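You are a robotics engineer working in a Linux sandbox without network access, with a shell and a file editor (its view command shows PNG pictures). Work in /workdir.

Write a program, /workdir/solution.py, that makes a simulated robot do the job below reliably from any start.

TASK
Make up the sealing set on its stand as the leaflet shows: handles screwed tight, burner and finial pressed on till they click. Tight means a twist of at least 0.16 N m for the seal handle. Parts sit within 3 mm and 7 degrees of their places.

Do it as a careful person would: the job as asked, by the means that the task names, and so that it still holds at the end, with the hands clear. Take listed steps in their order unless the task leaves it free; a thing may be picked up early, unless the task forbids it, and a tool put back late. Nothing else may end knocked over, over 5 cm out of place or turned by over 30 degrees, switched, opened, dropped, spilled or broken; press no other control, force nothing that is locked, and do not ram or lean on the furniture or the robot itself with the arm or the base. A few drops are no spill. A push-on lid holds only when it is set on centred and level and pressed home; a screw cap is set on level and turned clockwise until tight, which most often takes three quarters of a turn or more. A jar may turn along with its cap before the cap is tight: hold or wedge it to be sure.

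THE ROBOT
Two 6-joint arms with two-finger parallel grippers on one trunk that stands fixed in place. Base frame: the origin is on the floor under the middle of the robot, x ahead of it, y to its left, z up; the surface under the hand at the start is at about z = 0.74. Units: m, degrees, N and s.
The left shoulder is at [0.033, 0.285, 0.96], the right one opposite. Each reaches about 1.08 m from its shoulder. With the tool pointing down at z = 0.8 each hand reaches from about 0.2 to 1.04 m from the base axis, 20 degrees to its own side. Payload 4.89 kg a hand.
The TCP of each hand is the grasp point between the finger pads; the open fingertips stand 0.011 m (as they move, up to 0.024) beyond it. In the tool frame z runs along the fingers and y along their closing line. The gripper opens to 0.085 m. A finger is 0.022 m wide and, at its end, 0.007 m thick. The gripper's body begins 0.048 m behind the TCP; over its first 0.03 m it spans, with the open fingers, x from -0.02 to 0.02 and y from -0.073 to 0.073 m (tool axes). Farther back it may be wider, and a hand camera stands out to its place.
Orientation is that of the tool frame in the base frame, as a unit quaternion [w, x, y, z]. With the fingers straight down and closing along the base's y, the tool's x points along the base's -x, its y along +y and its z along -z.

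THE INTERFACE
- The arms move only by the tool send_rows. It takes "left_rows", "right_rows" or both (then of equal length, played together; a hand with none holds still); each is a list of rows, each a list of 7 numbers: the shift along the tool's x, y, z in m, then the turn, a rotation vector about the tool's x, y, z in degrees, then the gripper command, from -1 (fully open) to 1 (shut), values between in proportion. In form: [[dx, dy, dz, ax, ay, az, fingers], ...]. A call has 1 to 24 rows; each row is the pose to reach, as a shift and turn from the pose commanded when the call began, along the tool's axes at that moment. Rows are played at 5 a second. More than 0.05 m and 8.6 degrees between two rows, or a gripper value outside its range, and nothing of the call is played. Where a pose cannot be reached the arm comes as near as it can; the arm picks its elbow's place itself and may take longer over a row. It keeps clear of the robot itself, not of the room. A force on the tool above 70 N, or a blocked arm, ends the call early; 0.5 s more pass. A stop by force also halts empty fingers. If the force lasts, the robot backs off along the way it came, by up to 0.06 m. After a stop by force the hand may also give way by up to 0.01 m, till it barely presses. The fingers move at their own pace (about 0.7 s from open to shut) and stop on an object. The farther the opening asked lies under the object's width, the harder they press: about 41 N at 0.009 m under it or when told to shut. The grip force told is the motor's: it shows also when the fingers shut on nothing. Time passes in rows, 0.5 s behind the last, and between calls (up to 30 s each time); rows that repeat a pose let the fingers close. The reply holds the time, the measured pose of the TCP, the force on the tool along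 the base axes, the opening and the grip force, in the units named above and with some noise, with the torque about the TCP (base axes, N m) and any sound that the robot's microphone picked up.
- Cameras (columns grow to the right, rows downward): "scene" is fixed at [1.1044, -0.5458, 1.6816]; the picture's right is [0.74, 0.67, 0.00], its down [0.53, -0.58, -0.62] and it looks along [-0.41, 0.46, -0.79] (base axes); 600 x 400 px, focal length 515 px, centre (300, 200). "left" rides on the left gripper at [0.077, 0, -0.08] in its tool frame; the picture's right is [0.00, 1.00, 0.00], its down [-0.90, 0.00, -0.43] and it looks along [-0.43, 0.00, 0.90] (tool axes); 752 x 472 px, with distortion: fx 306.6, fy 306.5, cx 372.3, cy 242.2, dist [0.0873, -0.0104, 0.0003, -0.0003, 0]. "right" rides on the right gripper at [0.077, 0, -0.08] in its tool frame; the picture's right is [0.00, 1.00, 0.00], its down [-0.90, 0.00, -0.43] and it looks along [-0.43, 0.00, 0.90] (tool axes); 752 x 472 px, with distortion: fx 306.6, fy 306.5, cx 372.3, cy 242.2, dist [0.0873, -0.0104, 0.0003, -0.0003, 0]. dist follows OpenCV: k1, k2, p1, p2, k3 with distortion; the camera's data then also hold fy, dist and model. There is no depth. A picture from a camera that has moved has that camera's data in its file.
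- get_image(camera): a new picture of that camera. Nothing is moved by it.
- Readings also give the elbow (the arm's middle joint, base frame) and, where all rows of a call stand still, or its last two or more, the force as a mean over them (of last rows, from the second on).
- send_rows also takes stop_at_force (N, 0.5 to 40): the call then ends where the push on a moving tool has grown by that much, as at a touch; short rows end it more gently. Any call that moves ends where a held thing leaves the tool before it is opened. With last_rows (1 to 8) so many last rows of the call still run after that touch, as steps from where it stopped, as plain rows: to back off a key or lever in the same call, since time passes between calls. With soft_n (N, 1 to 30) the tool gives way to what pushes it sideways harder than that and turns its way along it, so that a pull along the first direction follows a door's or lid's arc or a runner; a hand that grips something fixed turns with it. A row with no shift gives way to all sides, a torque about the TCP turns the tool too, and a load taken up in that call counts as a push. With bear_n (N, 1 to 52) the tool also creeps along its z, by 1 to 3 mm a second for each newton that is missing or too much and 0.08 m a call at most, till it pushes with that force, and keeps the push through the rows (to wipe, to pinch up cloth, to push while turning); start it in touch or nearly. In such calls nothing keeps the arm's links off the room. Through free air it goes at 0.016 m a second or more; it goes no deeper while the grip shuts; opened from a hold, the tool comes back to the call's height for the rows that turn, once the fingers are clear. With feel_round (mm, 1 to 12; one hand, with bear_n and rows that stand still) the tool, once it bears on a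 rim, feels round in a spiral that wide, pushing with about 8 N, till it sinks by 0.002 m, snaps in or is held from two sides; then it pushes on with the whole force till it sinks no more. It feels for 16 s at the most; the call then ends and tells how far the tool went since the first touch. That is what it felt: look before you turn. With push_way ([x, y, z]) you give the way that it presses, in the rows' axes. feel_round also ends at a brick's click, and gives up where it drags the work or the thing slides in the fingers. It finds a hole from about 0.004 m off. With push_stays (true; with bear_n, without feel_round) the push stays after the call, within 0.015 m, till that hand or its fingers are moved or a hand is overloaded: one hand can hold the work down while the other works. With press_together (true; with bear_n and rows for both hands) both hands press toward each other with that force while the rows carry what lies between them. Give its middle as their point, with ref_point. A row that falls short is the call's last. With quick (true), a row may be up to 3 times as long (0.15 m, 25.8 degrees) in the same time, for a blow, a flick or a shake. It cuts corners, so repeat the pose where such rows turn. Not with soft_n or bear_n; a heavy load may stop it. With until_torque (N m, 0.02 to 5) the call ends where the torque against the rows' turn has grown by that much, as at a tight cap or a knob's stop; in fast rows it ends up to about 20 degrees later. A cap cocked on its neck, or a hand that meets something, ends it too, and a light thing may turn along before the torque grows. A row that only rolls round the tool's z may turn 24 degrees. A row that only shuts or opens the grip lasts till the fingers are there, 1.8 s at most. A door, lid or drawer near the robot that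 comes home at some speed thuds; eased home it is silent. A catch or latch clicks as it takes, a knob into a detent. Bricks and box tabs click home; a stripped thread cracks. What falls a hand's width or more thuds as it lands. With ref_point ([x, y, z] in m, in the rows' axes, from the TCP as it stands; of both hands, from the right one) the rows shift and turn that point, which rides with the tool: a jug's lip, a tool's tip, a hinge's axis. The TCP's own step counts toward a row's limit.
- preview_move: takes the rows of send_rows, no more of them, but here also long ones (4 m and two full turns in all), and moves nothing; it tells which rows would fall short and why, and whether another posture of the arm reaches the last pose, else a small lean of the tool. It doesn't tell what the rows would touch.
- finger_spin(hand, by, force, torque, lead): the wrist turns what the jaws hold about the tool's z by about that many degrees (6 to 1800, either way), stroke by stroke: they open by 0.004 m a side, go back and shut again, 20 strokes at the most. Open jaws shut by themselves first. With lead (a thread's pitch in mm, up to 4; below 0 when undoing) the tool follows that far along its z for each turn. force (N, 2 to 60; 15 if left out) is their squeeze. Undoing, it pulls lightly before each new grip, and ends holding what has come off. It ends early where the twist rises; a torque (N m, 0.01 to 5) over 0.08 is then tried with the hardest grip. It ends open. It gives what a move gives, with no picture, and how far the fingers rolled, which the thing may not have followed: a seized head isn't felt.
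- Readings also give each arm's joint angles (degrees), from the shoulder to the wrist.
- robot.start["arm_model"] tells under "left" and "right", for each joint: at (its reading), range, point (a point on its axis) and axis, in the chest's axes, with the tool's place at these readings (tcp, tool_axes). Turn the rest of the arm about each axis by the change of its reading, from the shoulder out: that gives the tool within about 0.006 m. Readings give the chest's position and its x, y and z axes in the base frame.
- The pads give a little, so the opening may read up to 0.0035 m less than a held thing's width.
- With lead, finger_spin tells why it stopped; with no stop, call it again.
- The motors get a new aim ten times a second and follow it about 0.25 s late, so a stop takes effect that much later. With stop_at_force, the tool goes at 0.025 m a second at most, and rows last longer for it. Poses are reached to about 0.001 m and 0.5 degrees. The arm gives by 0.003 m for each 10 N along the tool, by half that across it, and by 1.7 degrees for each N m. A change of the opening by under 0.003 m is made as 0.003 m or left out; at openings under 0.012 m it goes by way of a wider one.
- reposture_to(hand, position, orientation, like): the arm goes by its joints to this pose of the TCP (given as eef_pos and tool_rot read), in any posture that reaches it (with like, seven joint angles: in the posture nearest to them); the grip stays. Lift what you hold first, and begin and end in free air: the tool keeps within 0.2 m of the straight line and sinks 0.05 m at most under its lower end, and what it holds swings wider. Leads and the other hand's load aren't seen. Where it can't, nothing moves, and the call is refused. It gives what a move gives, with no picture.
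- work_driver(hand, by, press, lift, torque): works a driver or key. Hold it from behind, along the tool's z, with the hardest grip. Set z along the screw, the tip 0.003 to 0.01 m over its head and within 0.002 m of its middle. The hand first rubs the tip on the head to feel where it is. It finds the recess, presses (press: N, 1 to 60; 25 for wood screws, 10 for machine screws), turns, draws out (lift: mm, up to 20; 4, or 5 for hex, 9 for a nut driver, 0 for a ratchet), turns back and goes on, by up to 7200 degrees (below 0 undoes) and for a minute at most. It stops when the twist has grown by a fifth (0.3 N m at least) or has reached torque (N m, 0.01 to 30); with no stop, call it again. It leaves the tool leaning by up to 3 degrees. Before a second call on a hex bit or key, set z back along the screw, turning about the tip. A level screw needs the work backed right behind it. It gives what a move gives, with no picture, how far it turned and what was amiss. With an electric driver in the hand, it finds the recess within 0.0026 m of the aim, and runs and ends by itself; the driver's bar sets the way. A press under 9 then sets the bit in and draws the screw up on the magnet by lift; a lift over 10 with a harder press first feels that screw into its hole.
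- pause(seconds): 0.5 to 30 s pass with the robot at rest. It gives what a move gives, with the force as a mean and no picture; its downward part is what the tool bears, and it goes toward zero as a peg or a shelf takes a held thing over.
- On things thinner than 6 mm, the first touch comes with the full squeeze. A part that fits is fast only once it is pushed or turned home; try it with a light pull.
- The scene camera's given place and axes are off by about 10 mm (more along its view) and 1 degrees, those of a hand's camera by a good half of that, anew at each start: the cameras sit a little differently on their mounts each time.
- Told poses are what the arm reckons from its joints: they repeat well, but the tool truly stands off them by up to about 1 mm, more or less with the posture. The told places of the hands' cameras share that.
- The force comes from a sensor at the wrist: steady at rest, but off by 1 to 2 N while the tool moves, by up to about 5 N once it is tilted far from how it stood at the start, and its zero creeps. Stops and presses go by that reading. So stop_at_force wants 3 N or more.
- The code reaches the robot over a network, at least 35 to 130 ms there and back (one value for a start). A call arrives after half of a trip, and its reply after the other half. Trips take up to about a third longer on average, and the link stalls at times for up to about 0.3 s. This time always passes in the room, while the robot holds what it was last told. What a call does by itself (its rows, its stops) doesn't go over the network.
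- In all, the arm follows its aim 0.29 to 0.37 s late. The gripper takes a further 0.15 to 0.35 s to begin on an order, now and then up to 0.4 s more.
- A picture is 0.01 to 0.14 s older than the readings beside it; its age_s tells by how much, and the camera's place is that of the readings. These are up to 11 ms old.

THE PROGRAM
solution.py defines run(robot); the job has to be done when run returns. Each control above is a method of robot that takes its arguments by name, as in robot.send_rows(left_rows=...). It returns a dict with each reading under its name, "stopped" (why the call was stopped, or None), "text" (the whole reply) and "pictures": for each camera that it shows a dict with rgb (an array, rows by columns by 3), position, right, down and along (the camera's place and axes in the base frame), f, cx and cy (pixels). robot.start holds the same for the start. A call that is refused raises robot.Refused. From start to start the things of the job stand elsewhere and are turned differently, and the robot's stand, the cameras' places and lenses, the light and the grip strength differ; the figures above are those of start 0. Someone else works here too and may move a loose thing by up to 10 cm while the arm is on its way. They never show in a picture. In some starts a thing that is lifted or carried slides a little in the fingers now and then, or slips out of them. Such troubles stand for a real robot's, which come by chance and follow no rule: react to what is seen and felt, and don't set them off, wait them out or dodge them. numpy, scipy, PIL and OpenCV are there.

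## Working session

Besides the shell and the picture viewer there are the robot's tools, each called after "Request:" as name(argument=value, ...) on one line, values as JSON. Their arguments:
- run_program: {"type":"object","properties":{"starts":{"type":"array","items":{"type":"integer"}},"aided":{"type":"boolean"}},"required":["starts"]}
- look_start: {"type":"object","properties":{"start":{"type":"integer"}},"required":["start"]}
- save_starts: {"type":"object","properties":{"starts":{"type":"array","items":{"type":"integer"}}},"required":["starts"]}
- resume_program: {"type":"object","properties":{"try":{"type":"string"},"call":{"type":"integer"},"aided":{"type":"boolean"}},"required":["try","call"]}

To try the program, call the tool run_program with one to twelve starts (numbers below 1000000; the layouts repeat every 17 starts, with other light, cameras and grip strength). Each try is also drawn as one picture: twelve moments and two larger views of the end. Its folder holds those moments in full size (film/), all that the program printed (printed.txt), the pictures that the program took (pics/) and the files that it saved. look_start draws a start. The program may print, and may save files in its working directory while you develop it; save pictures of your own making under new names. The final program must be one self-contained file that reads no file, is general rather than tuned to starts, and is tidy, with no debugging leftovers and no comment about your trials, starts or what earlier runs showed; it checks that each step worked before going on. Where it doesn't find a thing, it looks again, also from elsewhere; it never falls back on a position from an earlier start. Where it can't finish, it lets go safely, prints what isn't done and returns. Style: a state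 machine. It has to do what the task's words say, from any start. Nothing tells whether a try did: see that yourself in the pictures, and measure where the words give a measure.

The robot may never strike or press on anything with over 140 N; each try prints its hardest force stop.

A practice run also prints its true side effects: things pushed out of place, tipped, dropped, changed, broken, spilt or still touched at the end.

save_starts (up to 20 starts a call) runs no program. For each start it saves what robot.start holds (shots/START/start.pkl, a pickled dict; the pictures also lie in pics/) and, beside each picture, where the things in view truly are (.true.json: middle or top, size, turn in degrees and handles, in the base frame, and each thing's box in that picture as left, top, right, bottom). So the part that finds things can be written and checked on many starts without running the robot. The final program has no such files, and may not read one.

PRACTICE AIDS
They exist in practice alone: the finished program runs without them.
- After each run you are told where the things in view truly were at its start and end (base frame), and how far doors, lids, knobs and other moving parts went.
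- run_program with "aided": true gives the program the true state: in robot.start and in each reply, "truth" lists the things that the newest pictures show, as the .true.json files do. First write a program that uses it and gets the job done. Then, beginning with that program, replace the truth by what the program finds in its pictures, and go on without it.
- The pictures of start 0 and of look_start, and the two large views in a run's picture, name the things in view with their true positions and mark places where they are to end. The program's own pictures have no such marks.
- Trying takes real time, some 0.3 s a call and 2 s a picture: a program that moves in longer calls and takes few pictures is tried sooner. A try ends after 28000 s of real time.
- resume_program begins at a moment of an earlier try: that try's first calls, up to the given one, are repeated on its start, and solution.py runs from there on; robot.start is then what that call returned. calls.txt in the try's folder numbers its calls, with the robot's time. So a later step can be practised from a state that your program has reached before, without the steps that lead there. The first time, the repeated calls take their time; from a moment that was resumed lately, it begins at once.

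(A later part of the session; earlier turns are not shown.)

```bash
cd /workdir && ls dev src && cat dev/conf.json && wc -l src/*.py
```

```text
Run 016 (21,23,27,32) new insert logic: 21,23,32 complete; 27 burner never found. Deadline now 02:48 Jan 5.
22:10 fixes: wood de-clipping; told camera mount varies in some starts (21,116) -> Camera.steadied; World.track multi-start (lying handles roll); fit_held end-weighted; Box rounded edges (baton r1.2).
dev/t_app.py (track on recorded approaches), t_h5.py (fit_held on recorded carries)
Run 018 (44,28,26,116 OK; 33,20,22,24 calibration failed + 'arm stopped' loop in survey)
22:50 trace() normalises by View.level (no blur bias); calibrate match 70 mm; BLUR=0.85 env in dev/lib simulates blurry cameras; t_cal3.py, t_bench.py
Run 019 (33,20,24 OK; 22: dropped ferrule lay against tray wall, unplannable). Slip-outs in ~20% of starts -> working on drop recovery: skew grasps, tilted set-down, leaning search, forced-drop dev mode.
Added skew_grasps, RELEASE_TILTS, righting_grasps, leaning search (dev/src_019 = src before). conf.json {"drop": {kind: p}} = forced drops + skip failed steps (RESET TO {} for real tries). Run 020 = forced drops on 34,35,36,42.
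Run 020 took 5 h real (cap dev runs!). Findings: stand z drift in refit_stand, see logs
dev:
__pycache__
_all.py
ba.py
bench0.pkl
bench1.pkl
build.sh
cal.pkl
cal2.pkl
ck.py
ckpt.py
col.pkl
conf.json
ds_held.py
e1.py
e2.py
e3.py
e4.py
e5.py
e6.py
e7.py
ed.py
fake.py
geo.py
hook.py
img
kin.py
lg.sh
lib.py
m1.py
o1.txt
o2.txt
rec.py
sh.sh
shapeopt.py
src_019
standfit.py
t1.py
t2.py
t3.py
t_app.py
t_bat.py
t_bench.py
t_benchp.py
t_bias.py
t_cal.py
t_cal2.py
t_cal3.py
t_chk.py
t_col.py
t_col2.py
t_find.py
t_fp.py
t_fs.py
t_h3.py
t_h4.py
t_h5.py
t_held.py
t_held2.py
t_leaf.py
t_lie.py
t_lie2.py
t_m1.py
t_m2.py
t_m3.py
t_m4.py
t_m5.py
t_mc.py
t_plan.py
t_q.py
t_q2.py
t_search.py
t_shape.py
t_sv.py
t_tray.py
t_tray2.py
t_tray3.py
t_world.py
vs.py
worlds.pkl
xlib.py

src:
a_head.py
b_shapes.py
c_view.py
d_arm.py
e_world.py
f_plan.py
g_job.py
{"drop": {"die":0.6,"ferrule":0.6,"handle":0.6,"lamp":0.8,"burner":0.8,"snuffer":0.8,"spool":0.6,"finial":0.9,"baton":0.8}, "seed": 1}
   303 src/a_head.py
    95 src/b_shapes.py
   496 src/c_view.py
   182 src/d_arm.py
   246 src/e_world.py
   296 src/f_plan.py
   509 src/g_job.py
  2127 total
```

```bash
cd /workdir && cat src/a_head.py src/b_shapes.py
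```

```text
"""Makes up the sealing set on its stand, in the order of the leaflet.

Every thing on the table has a 3D model that is fitted to the edges in the hand cameras' pictures. The cameras are
calibrated on the stand. A state machine takes the parts one by one: find, grasp, carry, insert, fasten, check.
"""
import itertools
from collections import Counter
from dataclasses import dataclass
from enum import Enum, auto
from functools import cache, cached_property

import cv2
import numpy as np
from scipy.optimize import least_squares
from scipy.spatial import cKDTree
from scipy.spatial.transform import Rotation

MM = 0.001
X, Y, Z = np.eye(3)
TABLE_Z = 0.74
STAND_HEIGHT = 28 * MM
TRAY_FLOOR = 5 * MM


# ---------------------------------------------------------------- geometry

def turn(axis, degrees):
    return cv2.Rodrigues(np.radians(np.multiply(axis, degrees)))[0]


def cross(a, b):
    return np.array([a[1] * b[2] - a[2] * b[1], a[2] * b[0] - a[0] * b[2], a[0] * b[1] - a[1] * b[0]])


def unit(v):
    return v / np.maximum(np.linalg.norm(v, axis=-1, keepdims=True), 1e-12)


def length(v):
    return float(np.linalg.norm(v))


def bearing(v):
    return float(np.degrees(np.arctan2(v[1], v[0])))


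def angle_between(a, b):
    return float(np.degrees(np.arctan2(length(cross(a, b)), a @ b)))


def swing(a, b):
    """The shortest rotation that takes direction a to direction b."""
    return turn(unit(cross(a, b)), angle_between(a, b))


def wrap(degrees, period=360):
    return (degrees + period / 2) % period - period / 2


class Pose:
    def __init__(self, p=(0, 0, 0), R=np.eye(3)):
        self.p, self.R = np.array(p, float), np.array(R, float)

    def __matmul__(self, other):
        return Pose(self.out(other.p), self.R @ other.R)

    def inverse(self):
        return Pose(-self.p @ self.R, self.R.T)

    def out(self, points):
        return np.asarray(points) @ self.R.T + self.p

    def into(self, points):
        return (np.asarray(points) - self.p) @ self.R

    def shifted(self, by):
        return Pose(self.p + by, self.R)

    def raised(self, height):
        """This pose, lifted to the height if it is lower."""
        return self.shifted(Z * max(height - self.p[2], 0))

    def turned(self, R, about):
        return Pose(about + R @ (self.p - about), R @ self.R)

    def is_near(self, other):
        return length(self.p - other.p) < 15 * MM and (self.R * other.R).sum() > 2.6


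def flat_pose(x, y, z, yaw=0.0):
    return Pose((x, y, z), turn(Z, yaw))


def grid_of(centre, radius, step):
    """Points of a level grid within a circle."""
    count = int(radius / step)
    points = np.stack(np.meshgrid(*[np.arange(-count, count + 1) * step] * 2, [0]), axis=-1).reshape(-1, 3)
    return centre + points[np.linalg.norm(points, axis=1) <= radius]


def line(a, b, step, margin=0.0):
    """Points along a straight edge, with its direction."""
    a, b = np.array(a, float), np.array(b, float)
    count = max(int(length(b - a) * (1 - 2 * margin) / step), 1)
    share = margin + (1 - 2 * margin) * (np.arange(count) + 0.5) / count
    return a + share[:, None] * (b - a), np.tile(unit(b - a), (count, 1))


def circle(centre, radius, step):
    angles = np.linspace(0, 2 * np.pi, max(int(2 * np.pi * radius / step), 10), endpoint=False)
    outward = np.c_[np.cos(angles), np.sin(angles), 0 * angles]
    return np.add(centre, radius * outward), np.cross(Z, outward)


class Box:
    def __init__(self, x, y, z, rounded=0.0):
        """Spans along the three axes and the radius of the edges, in mm."""
        self.low, self.high = np.sort([x, y, z], axis=1).T * MM
        self.rounded = rounded * MM

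    def distance(self, points):
        beyond = np.maximum(self.low - points, points - self.high)
        return np.linalg.norm(np.maximum(beyond, 0), axis=-1) + np.minimum(beyond.max(axis=-1), 0)

    def contains(self, points, margin):
        return ((points > self.low - margin) & (points < self.high + margin)).all(axis=-1)

    def edges(self, eye, step):
        seen = [eye < self.low, eye > self.high]
        found = []
        for along, i, j in itertools.product(range(3), (0, 1), (0, 1)):
            u, v = (along + 1) % 3, (along + 2) % 3
            if seen[i][u] or seen[j][v]:
                a, b = self.low.copy(), self.high.copy()
                a[u] = b[u] = (self.low, self.high)[i][u]
                a[v] = b[v] = (self.low, self.high)[j][v]
                corner = np.eye(3)[u] * (2 * i - 1) + np.eye(3)[v] * (2 * j - 1)
                normal = unit(corner if seen[i][u] and seen[j][v] else cross(b - a, eye - a))
                inset = self.rounded * (normal * np.sign(normal @ corner) - corner)
                found.append(line(a + inset, b + inset, step, 0.06))
        return found

    def skin(self, step):
        """Points on the surface, closer together along the edges than on the faces."""
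        found = []
        for gap, faces in ((step, 2), (3 * step, 1)):
            grid = [np.linspace(a, b, int(np.ceil((b - a) / gap)) + 1) for a, b in zip(self.low, self.high)]
            points = np.stack(np.meshgrid(*grid), axis=-1).reshape(-1, 3)
            found.append(points[((points == self.low) | (points == self.high)).sum(axis=1) >= faces])
        return np.vstack(found)


class Lathe:
    def __init__(self, *profile, at=(0, 0)):
        """A solid of revolution from (radius, height) pairs in mm, bottom to top."""
        self.radii, self.heights = np.array(profile, float).T * MM
        self.centre = np.array([*at, 0.0]) * MM
        self.outline = np.c_[np.r_[0, self.radii, 0], np.r_[self.heights[0], self.heights, self.heights[-1]]]
        self.normals = unit(np.diff(self.outline, axis=0)[:, ::-1] * [1, -1])
        reach = self.radii.max()
        self.low = self.centre + [-reach, -reach, self.heights[0]]
        self.high = self.centre + [reach, reach, self.heights[-1]]

    def distance(self, points):
        local = points - self.centre
        section = np.stack([np.hypot(local[..., 0], local[..., 1]), local[..., 2]], axis=-1)[..., None, :]
        start, side = self.outline[:-1], np.diff(self.outline, axis=0)
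        share = np.clip(((section - start) * side).sum(axis=-1) / (side ** 2).sum(axis=-1), 0, 1)
        gap = np.linalg.norm(section - start - share[..., None] * side, axis=-1).min(axis=-1)
        return np.where(self.contains(points, 0), -gap, gap)

    def contains(self, points, margin):
        local = points - self.centre
        height = local[..., 2]
        return ((height > self.heights[0] - margin) & (height < self.heights[-1] + margin)
                & (np.hypot(local[..., 0], local[..., 1]) < np.interp(height, self.heights, self.radii) + margin))

    def edges(self, eye, step):
        eye = eye - self.centre
        found = []
        for k, (radius, height) in enumerate(zip(self.radii, self.heights)):
            below, above = self.normals[k], self.normals[k + 1]
            if below[0] * above[1] - below[1] * above[0] > 0:
                points, tangents = circle([0, 0, height], radius, step)
                sight = np.c_[points[:, :2] @ eye[:2] / radius - radius, eye[2] - points[:, 2]]
                low_seen, high_seen = sight @ below > 0, sight @ above > 0
                keep = low_seen | high_seen if below @ above < 0.55 else low_seen != high_seen
                found.append((points[keep] + self.centre, tangents[keep]))
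        for (r0, z0), (r1, z1), normal in zip(self.outline[1:-2], self.outline[2:-1], self.normals[1:-1]):
            spread = (normal[0] * r0 - normal[1] * (eye[2] - z0)) / max(normal[0] * length(eye[:2]), 1e-9)
            if abs(spread) < 1 and z1 - z0 > step / 2:
                for side in (-1, 1):
                    angle = np.arctan2(eye[1], eye[0]) + side * np.arccos(spread)
                    outward = np.array([np.cos(angle), np.sin(angle), 0])
                    found.append(line(self.centre + r0 * outward + z0 * Z, self.centre + r1 * outward + z1 * Z, step))
        return found

    def skin(self, step):
        heights = np.unique(np.r_[self.heights, np.arange(self.heights[0], self.heights[-1], step)])
        rings = [(np.interp(z, self.heights, self.radii), z) for z in heights]
        rings += [(r, self.heights[end]) for end in (0, -1) for r in np.arange(step, self.radii[end], 2 * step)]
        return np.vstack([circle(self.centre + z * Z, r, step)[0] for r, z in rings])


class Shape:
    """Pieces that make up a thing, and rims: edges drawn anticlockwise about their darker side."""

    def __init__(self, *pieces, rims=(), step=1.5 * MM, outlined=True):
        self.pieces, self.rims, self.step, self.outlined = pieces, list(rims), step, outlined
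        self.low = np.min([piece.low for piece in pieces], axis=0)
        self.high = np.max([piece.high for piece in pieces], axis=0)
        self.middle = (self.low + self.high) / 2
        self.height = self.high[2]
        self.size = length(self.high - self.middle)
        self.skin = np.vstack([piece.skin(2.5 * MM) for piece in pieces])


class Part(Shape):
    """A loose part of the set, standing on z = 0. grips are the stretches of its axis where it can be held, as
    (from, to, width, cost); work is the fingertips' height and the width with which it is screwed or pressed on;
    tilts are the angles at which it can come to rest."""

    def __init__(self, material, *pieces, grips, work=None, tilts=(0, 90), square=False, reversible=False, **look):
        super().__init__(*pieces, **look)
        self.material, self.grips, self.work, self.tilts = material, grips, work, tilts
        self.square, self.reversible, self.reversal = square, reversible, Pose(Z * self.height, turn(X, 180))


def round_rim(x, y, z, radius, step=1.5, facing=1):
    points, tangents = circle(np.array([x, y, z]) * MM, radius * MM, step * MM)
    return points, facing * tangents, facing


def square_rim(x, y, z, half_x, half_y, step=2.0, dark_inside=True):
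    corners = np.array([[x + i * half_x, y + j * half_y, z] for i, j in ((-1, -1), (1, -1), (1, 1), (-1, 1))]) * MM
    corners = corners if dark_inside else corners[::-1]
    sides = [line(a, b, step * MM, min(0.15, 2 * MM / length(b - a))) for a, b in zip(corners, np.roll(corners, -1, 0))]
    return *(np.vstack(each) for each in zip(*sides)), 1


def bore(radius, z=0):
    """The rim of a bore in a part's underside (z = 0) or top."""
    return round_rim(0, 0, z, radius, 1, facing=1 if z else -1)


class Thing:
    def __init__(self, kind, pose):
        self.kind, self.pose, self.shape = kind, pose, SHAPES[kind]

    @property
    def middle(self):
        return self.pose.out(self.shape.middle)

    @property
    def axis(self):
        return self.pose.R[:, 2]

    def at(self, pose):
        return Thing(self.kind, pose)

    def is_near(self, other):
        return length(self.middle - other.middle) < 4 * MM and angle_between(self.axis, other.axis) < 25

    def distance(self, points):
        local = self.pose.into(points)
        return np.min([piece.distance(local) for piece in self.shape.pieces], axis=0)

    @property
    def skin(self):
        return self.pose.out(self.shape.skin)

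    @property
    def inside(self):
        return self.pose.out(self.shape.skin[::7] * 0.7 + self.shape.middle * 0.3)

    @property
    def tilt(self):
        return angle_between(self.axis, Z)

    def edges(self, eye):
        """Points and directions of the edges that face the eye, and which of them are rims."""
        shape, eye = self.shape, self.pose.into(eye)
        outline = [e for piece in shape.pieces for e in piece.edges(eye, shape.step)] if shape.outlined else []
        rims = [(points, tangents) for points, tangents, facing in shape.rims
                if facing * unit(eye - points[0])[2] > 0.25]
        points, tangents = (np.vstack(each) for each in zip((np.zeros((0, 3)),) * 2, *outline, *rims))
        is_rim = np.arange(len(points)) >= sum(len(edge[0]) for edge in outline)
        return self.pose.out(points), tangents @ self.pose.R.T, is_rim

    def hides(self, points, eye, margin):
        """Which of the points lie behind this thing, seen from the eye."""
        hidden = np.zeros(len(points), bool)
        start = self.pose.into(points)
        sight = unit(self.pose.into(eye) - start) + 1e-12
        for piece in self.shape.pieces:
            a, b = (piece.low - margin - start) / sight, (piece.high + margin - start) / sight
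            enter, leave = np.maximum(np.minimum(a, b).max(axis=1), 0), np.maximum(a, b).min(axis=1)
            hit = leave > enter
            if isinstance(piece, Lathe) and hit.any():
                way = enter[hit, None] + (leave - enter)[hit, None] * np.linspace(0, 1, 30)
                hit[hit] = piece.contains(start[hit, None] + way[..., None] * sight[hit, None], margin).any(axis=1)
            hidden |= hit
        return hidden


# ---------------------------------------------------------------- the things (mm)

SOCKETS = [(-98, 45), (-36, 45), (26, 45)]
WELL = (94, 43)
BATON_HOLES = [(-100, -50), (-58, -50), (-16, -50), (26, -50)]
SPINDLE = (88, -42)
LEAFLET_LEAN = 30
TRAYS = {'left': 'lamp tray', 'right': 'seal tray'}
FLOORS = {'lamp tray': TRAY_FLOOR, 'seal tray': TRAY_FLOOR, 'stand': STAND_HEIGHT}


def tray(half_x, half_y, *fittings):
    walls = [Box((-half_x, half_x), (side * half_y, side * (half_y - 4)), (5, 13)) for side in (-1, 1)]
    walls += [Box((side * half_x, side * (half_x - 4)), (-half_y, half_y), (5, 13)) for side in (-1, 1)]
    return Shape(*walls, *fittings, outlined=False,
                 rims=[square_rim(0, 0, 13, half_x - 4.2, half_y - 4.2, 6),
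                       square_rim(0, 0, 13, half_x - 0.3, half_y - 0.3, 6, dark_inside=False)])


def spool(colour):
    return Part(colour, Lathe((21.3, 0), (21.3, 17)), rims=[bore(4.2), bore(4.2, 17)],
                grips=[(0, 17, 42, 0)], reversible=True)


def baton(colour):
    return Part(colour, Box((-5.75, 5.75), (-5.75, 5.75), (0, 90), 1.2), step=2 * MM,
                grips=[(35, 90, 12, 0)], square=True, reversible=True)


SHAPES = {
    'stand': Shape(Box((-130, 130), (-85, 85), (0, 28)), Lathe((3.5, 28), (3.5, 74), at=SPINDLE), outlined=False,
                   rims=[square_rim(0, 0, 28, 130, 85, 6, dark_inside=False), round_rim(*WELL, 28, 22.6, 2.5),
                         *(square_rim(x, y, 28, 13.5, 13.5, 2.5) for x, y in SOCKETS),
                         *(square_rim(x, y, 28, 6.6, 6.6) for x, y in BATON_HOLES)]),
    'lamp tray': tray(120, 105, Box((-97.5, -68.5), (-85, 85), (5, 19))),
    'seal tray': tray(110, 100, *(Lathe((3, 5), (3, 17), at=(-68, y)) for y in (-60, 0, 60))),
    'leaflet': Shape(Box((-213, 213), (0, 300), (-3, 0)), outlined=False,
                     rims=[square_rim(0, 150, 0, 213, 150, 8, dark_inside=False)]),
    'die': Part('brass', Box((-12.9, 12.9), (-12.9, 12.9), (0, 26), 1.3), Lathe((3.8, 26), (3.8, 48), (3.2, 49)),
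                grips=[(0, 26, 26, 0), (27, 48, 7.6, 4)], square=True),
    'ferrule': Part('steel', Lathe((10.45, 0), (10.45, 12)), rims=[bore(4.2), bore(4.2, 12)],
                    grips=[(0, 12, 21, 0)], reversible=True),
    'handle': Part('dark wood', Lathe((10, 0), (9.9, 16.5), (7.3, 26.6), (13.45, 39.6), (13.5, 61.5), (6.9, 68)),
                   grips=[(40, 61, 27.7, 0), (0, 16, 20, 3)], work=(45, 27.7), tilts=(0, 86, 180)),
    'lamp': Part('copper', Lathe((21.5, 0), (21.5, 33.4), (7.4, 40), (7.4, 48.5)),
                 grips=[(0, 33, 43.7, 0), (40, 48.5, 15, 3)]),
    'burner': Part('brass', Lathe((12.5, 0), (12.5, 14.2), (5.8, 14.3), (5.8, 21.7), (2.3, 23.7), (2.3, 28.4)),
                   rims=[bore(7.6)], grips=[(0, 14, 26, 0), (14.5, 22, 12, 1)], work=(15.5, 12), tilts=(0, 90, 125)),
    'snuffer': Part('steel', Lathe((9.3, 0), (9.3, 21.6), (5.6, 24.7), (1, 26)), rims=[bore(6.6)],
                    grips=[(0, 21.5, 18.8, 0)], tilts=(0, 90, 180)),
    'green spool': spool('green'),
    'red spool': spool('red'),
    'finial': Part('brass', Lathe((8.7, 0), (8.7, 15.5), (5.2, 17.3), (1, 18)), rims=[bore(3.8)],
                   grips=[(0, 15, 17.6, 0)], work=(21, 0), tilts=(0, 90, 180)),
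    'red baton': baton('red'),
    'green baton': baton('green'),
    'blue baton': baton('blue'),
}


@dataclass
class Step:
    """A part's place on the stand: its axis, and the height of its underside where it first meets the opening or pin
    (entry), where it comes to rest when set on, and where it is home. on is the step of the part that carries it;
    part is the part once it is set on."""
    name: str
    kind: str
    place: tuple
    entry: float
    rest: float
    home: float
    on: object = None
    part: Thing = None
    done: bool = False

    @property
    def depth(self):
        return (self.entry - self.rest) * MM


def leaflet_steps():
    dies = [Step(f'die {k}', 'die', place, 28, 14, 14) for k, place in enumerate(SOCKETS, 1)]
    ferrules = [Step(f'ferrule {k}', 'ferrule', die.place, 63, 40, 40, die) for k, die in enumerate(dies, 1)]
    handles = [Step(f'handle {k}', 'handle', die.place, 63, 59.5, 52, die) for k, die in enumerate(dies, 1)]
    lamp = Step('lamp', 'lamp', WELL, 28, 14, 14)
    burner = Step('burner', 'burner', WELL, 63, 56, 54, lamp)
    colours = ('red', 'red', 'green', 'blue')
    return [*dies, *ferrules, *handles, lamp, burner, Step('snuffer', 'snuffer', WELL, 82, 68, 68, burner),
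            Step('green spool', 'green spool', SPINDLE, 74, 28, 28),
            Step('red spool', 'red spool', SPINDLE, 74, 45, 45),
            Step('finial', 'finial', SPINDLE, 74, 66, 64.5),
            *(Step(f'baton {k} ({colour})', f'{colour} baton', place, 28, 14, 14)
              for k, (colour, place) in enumerate(zip(colours, BATON_HOLES), 1))]
```

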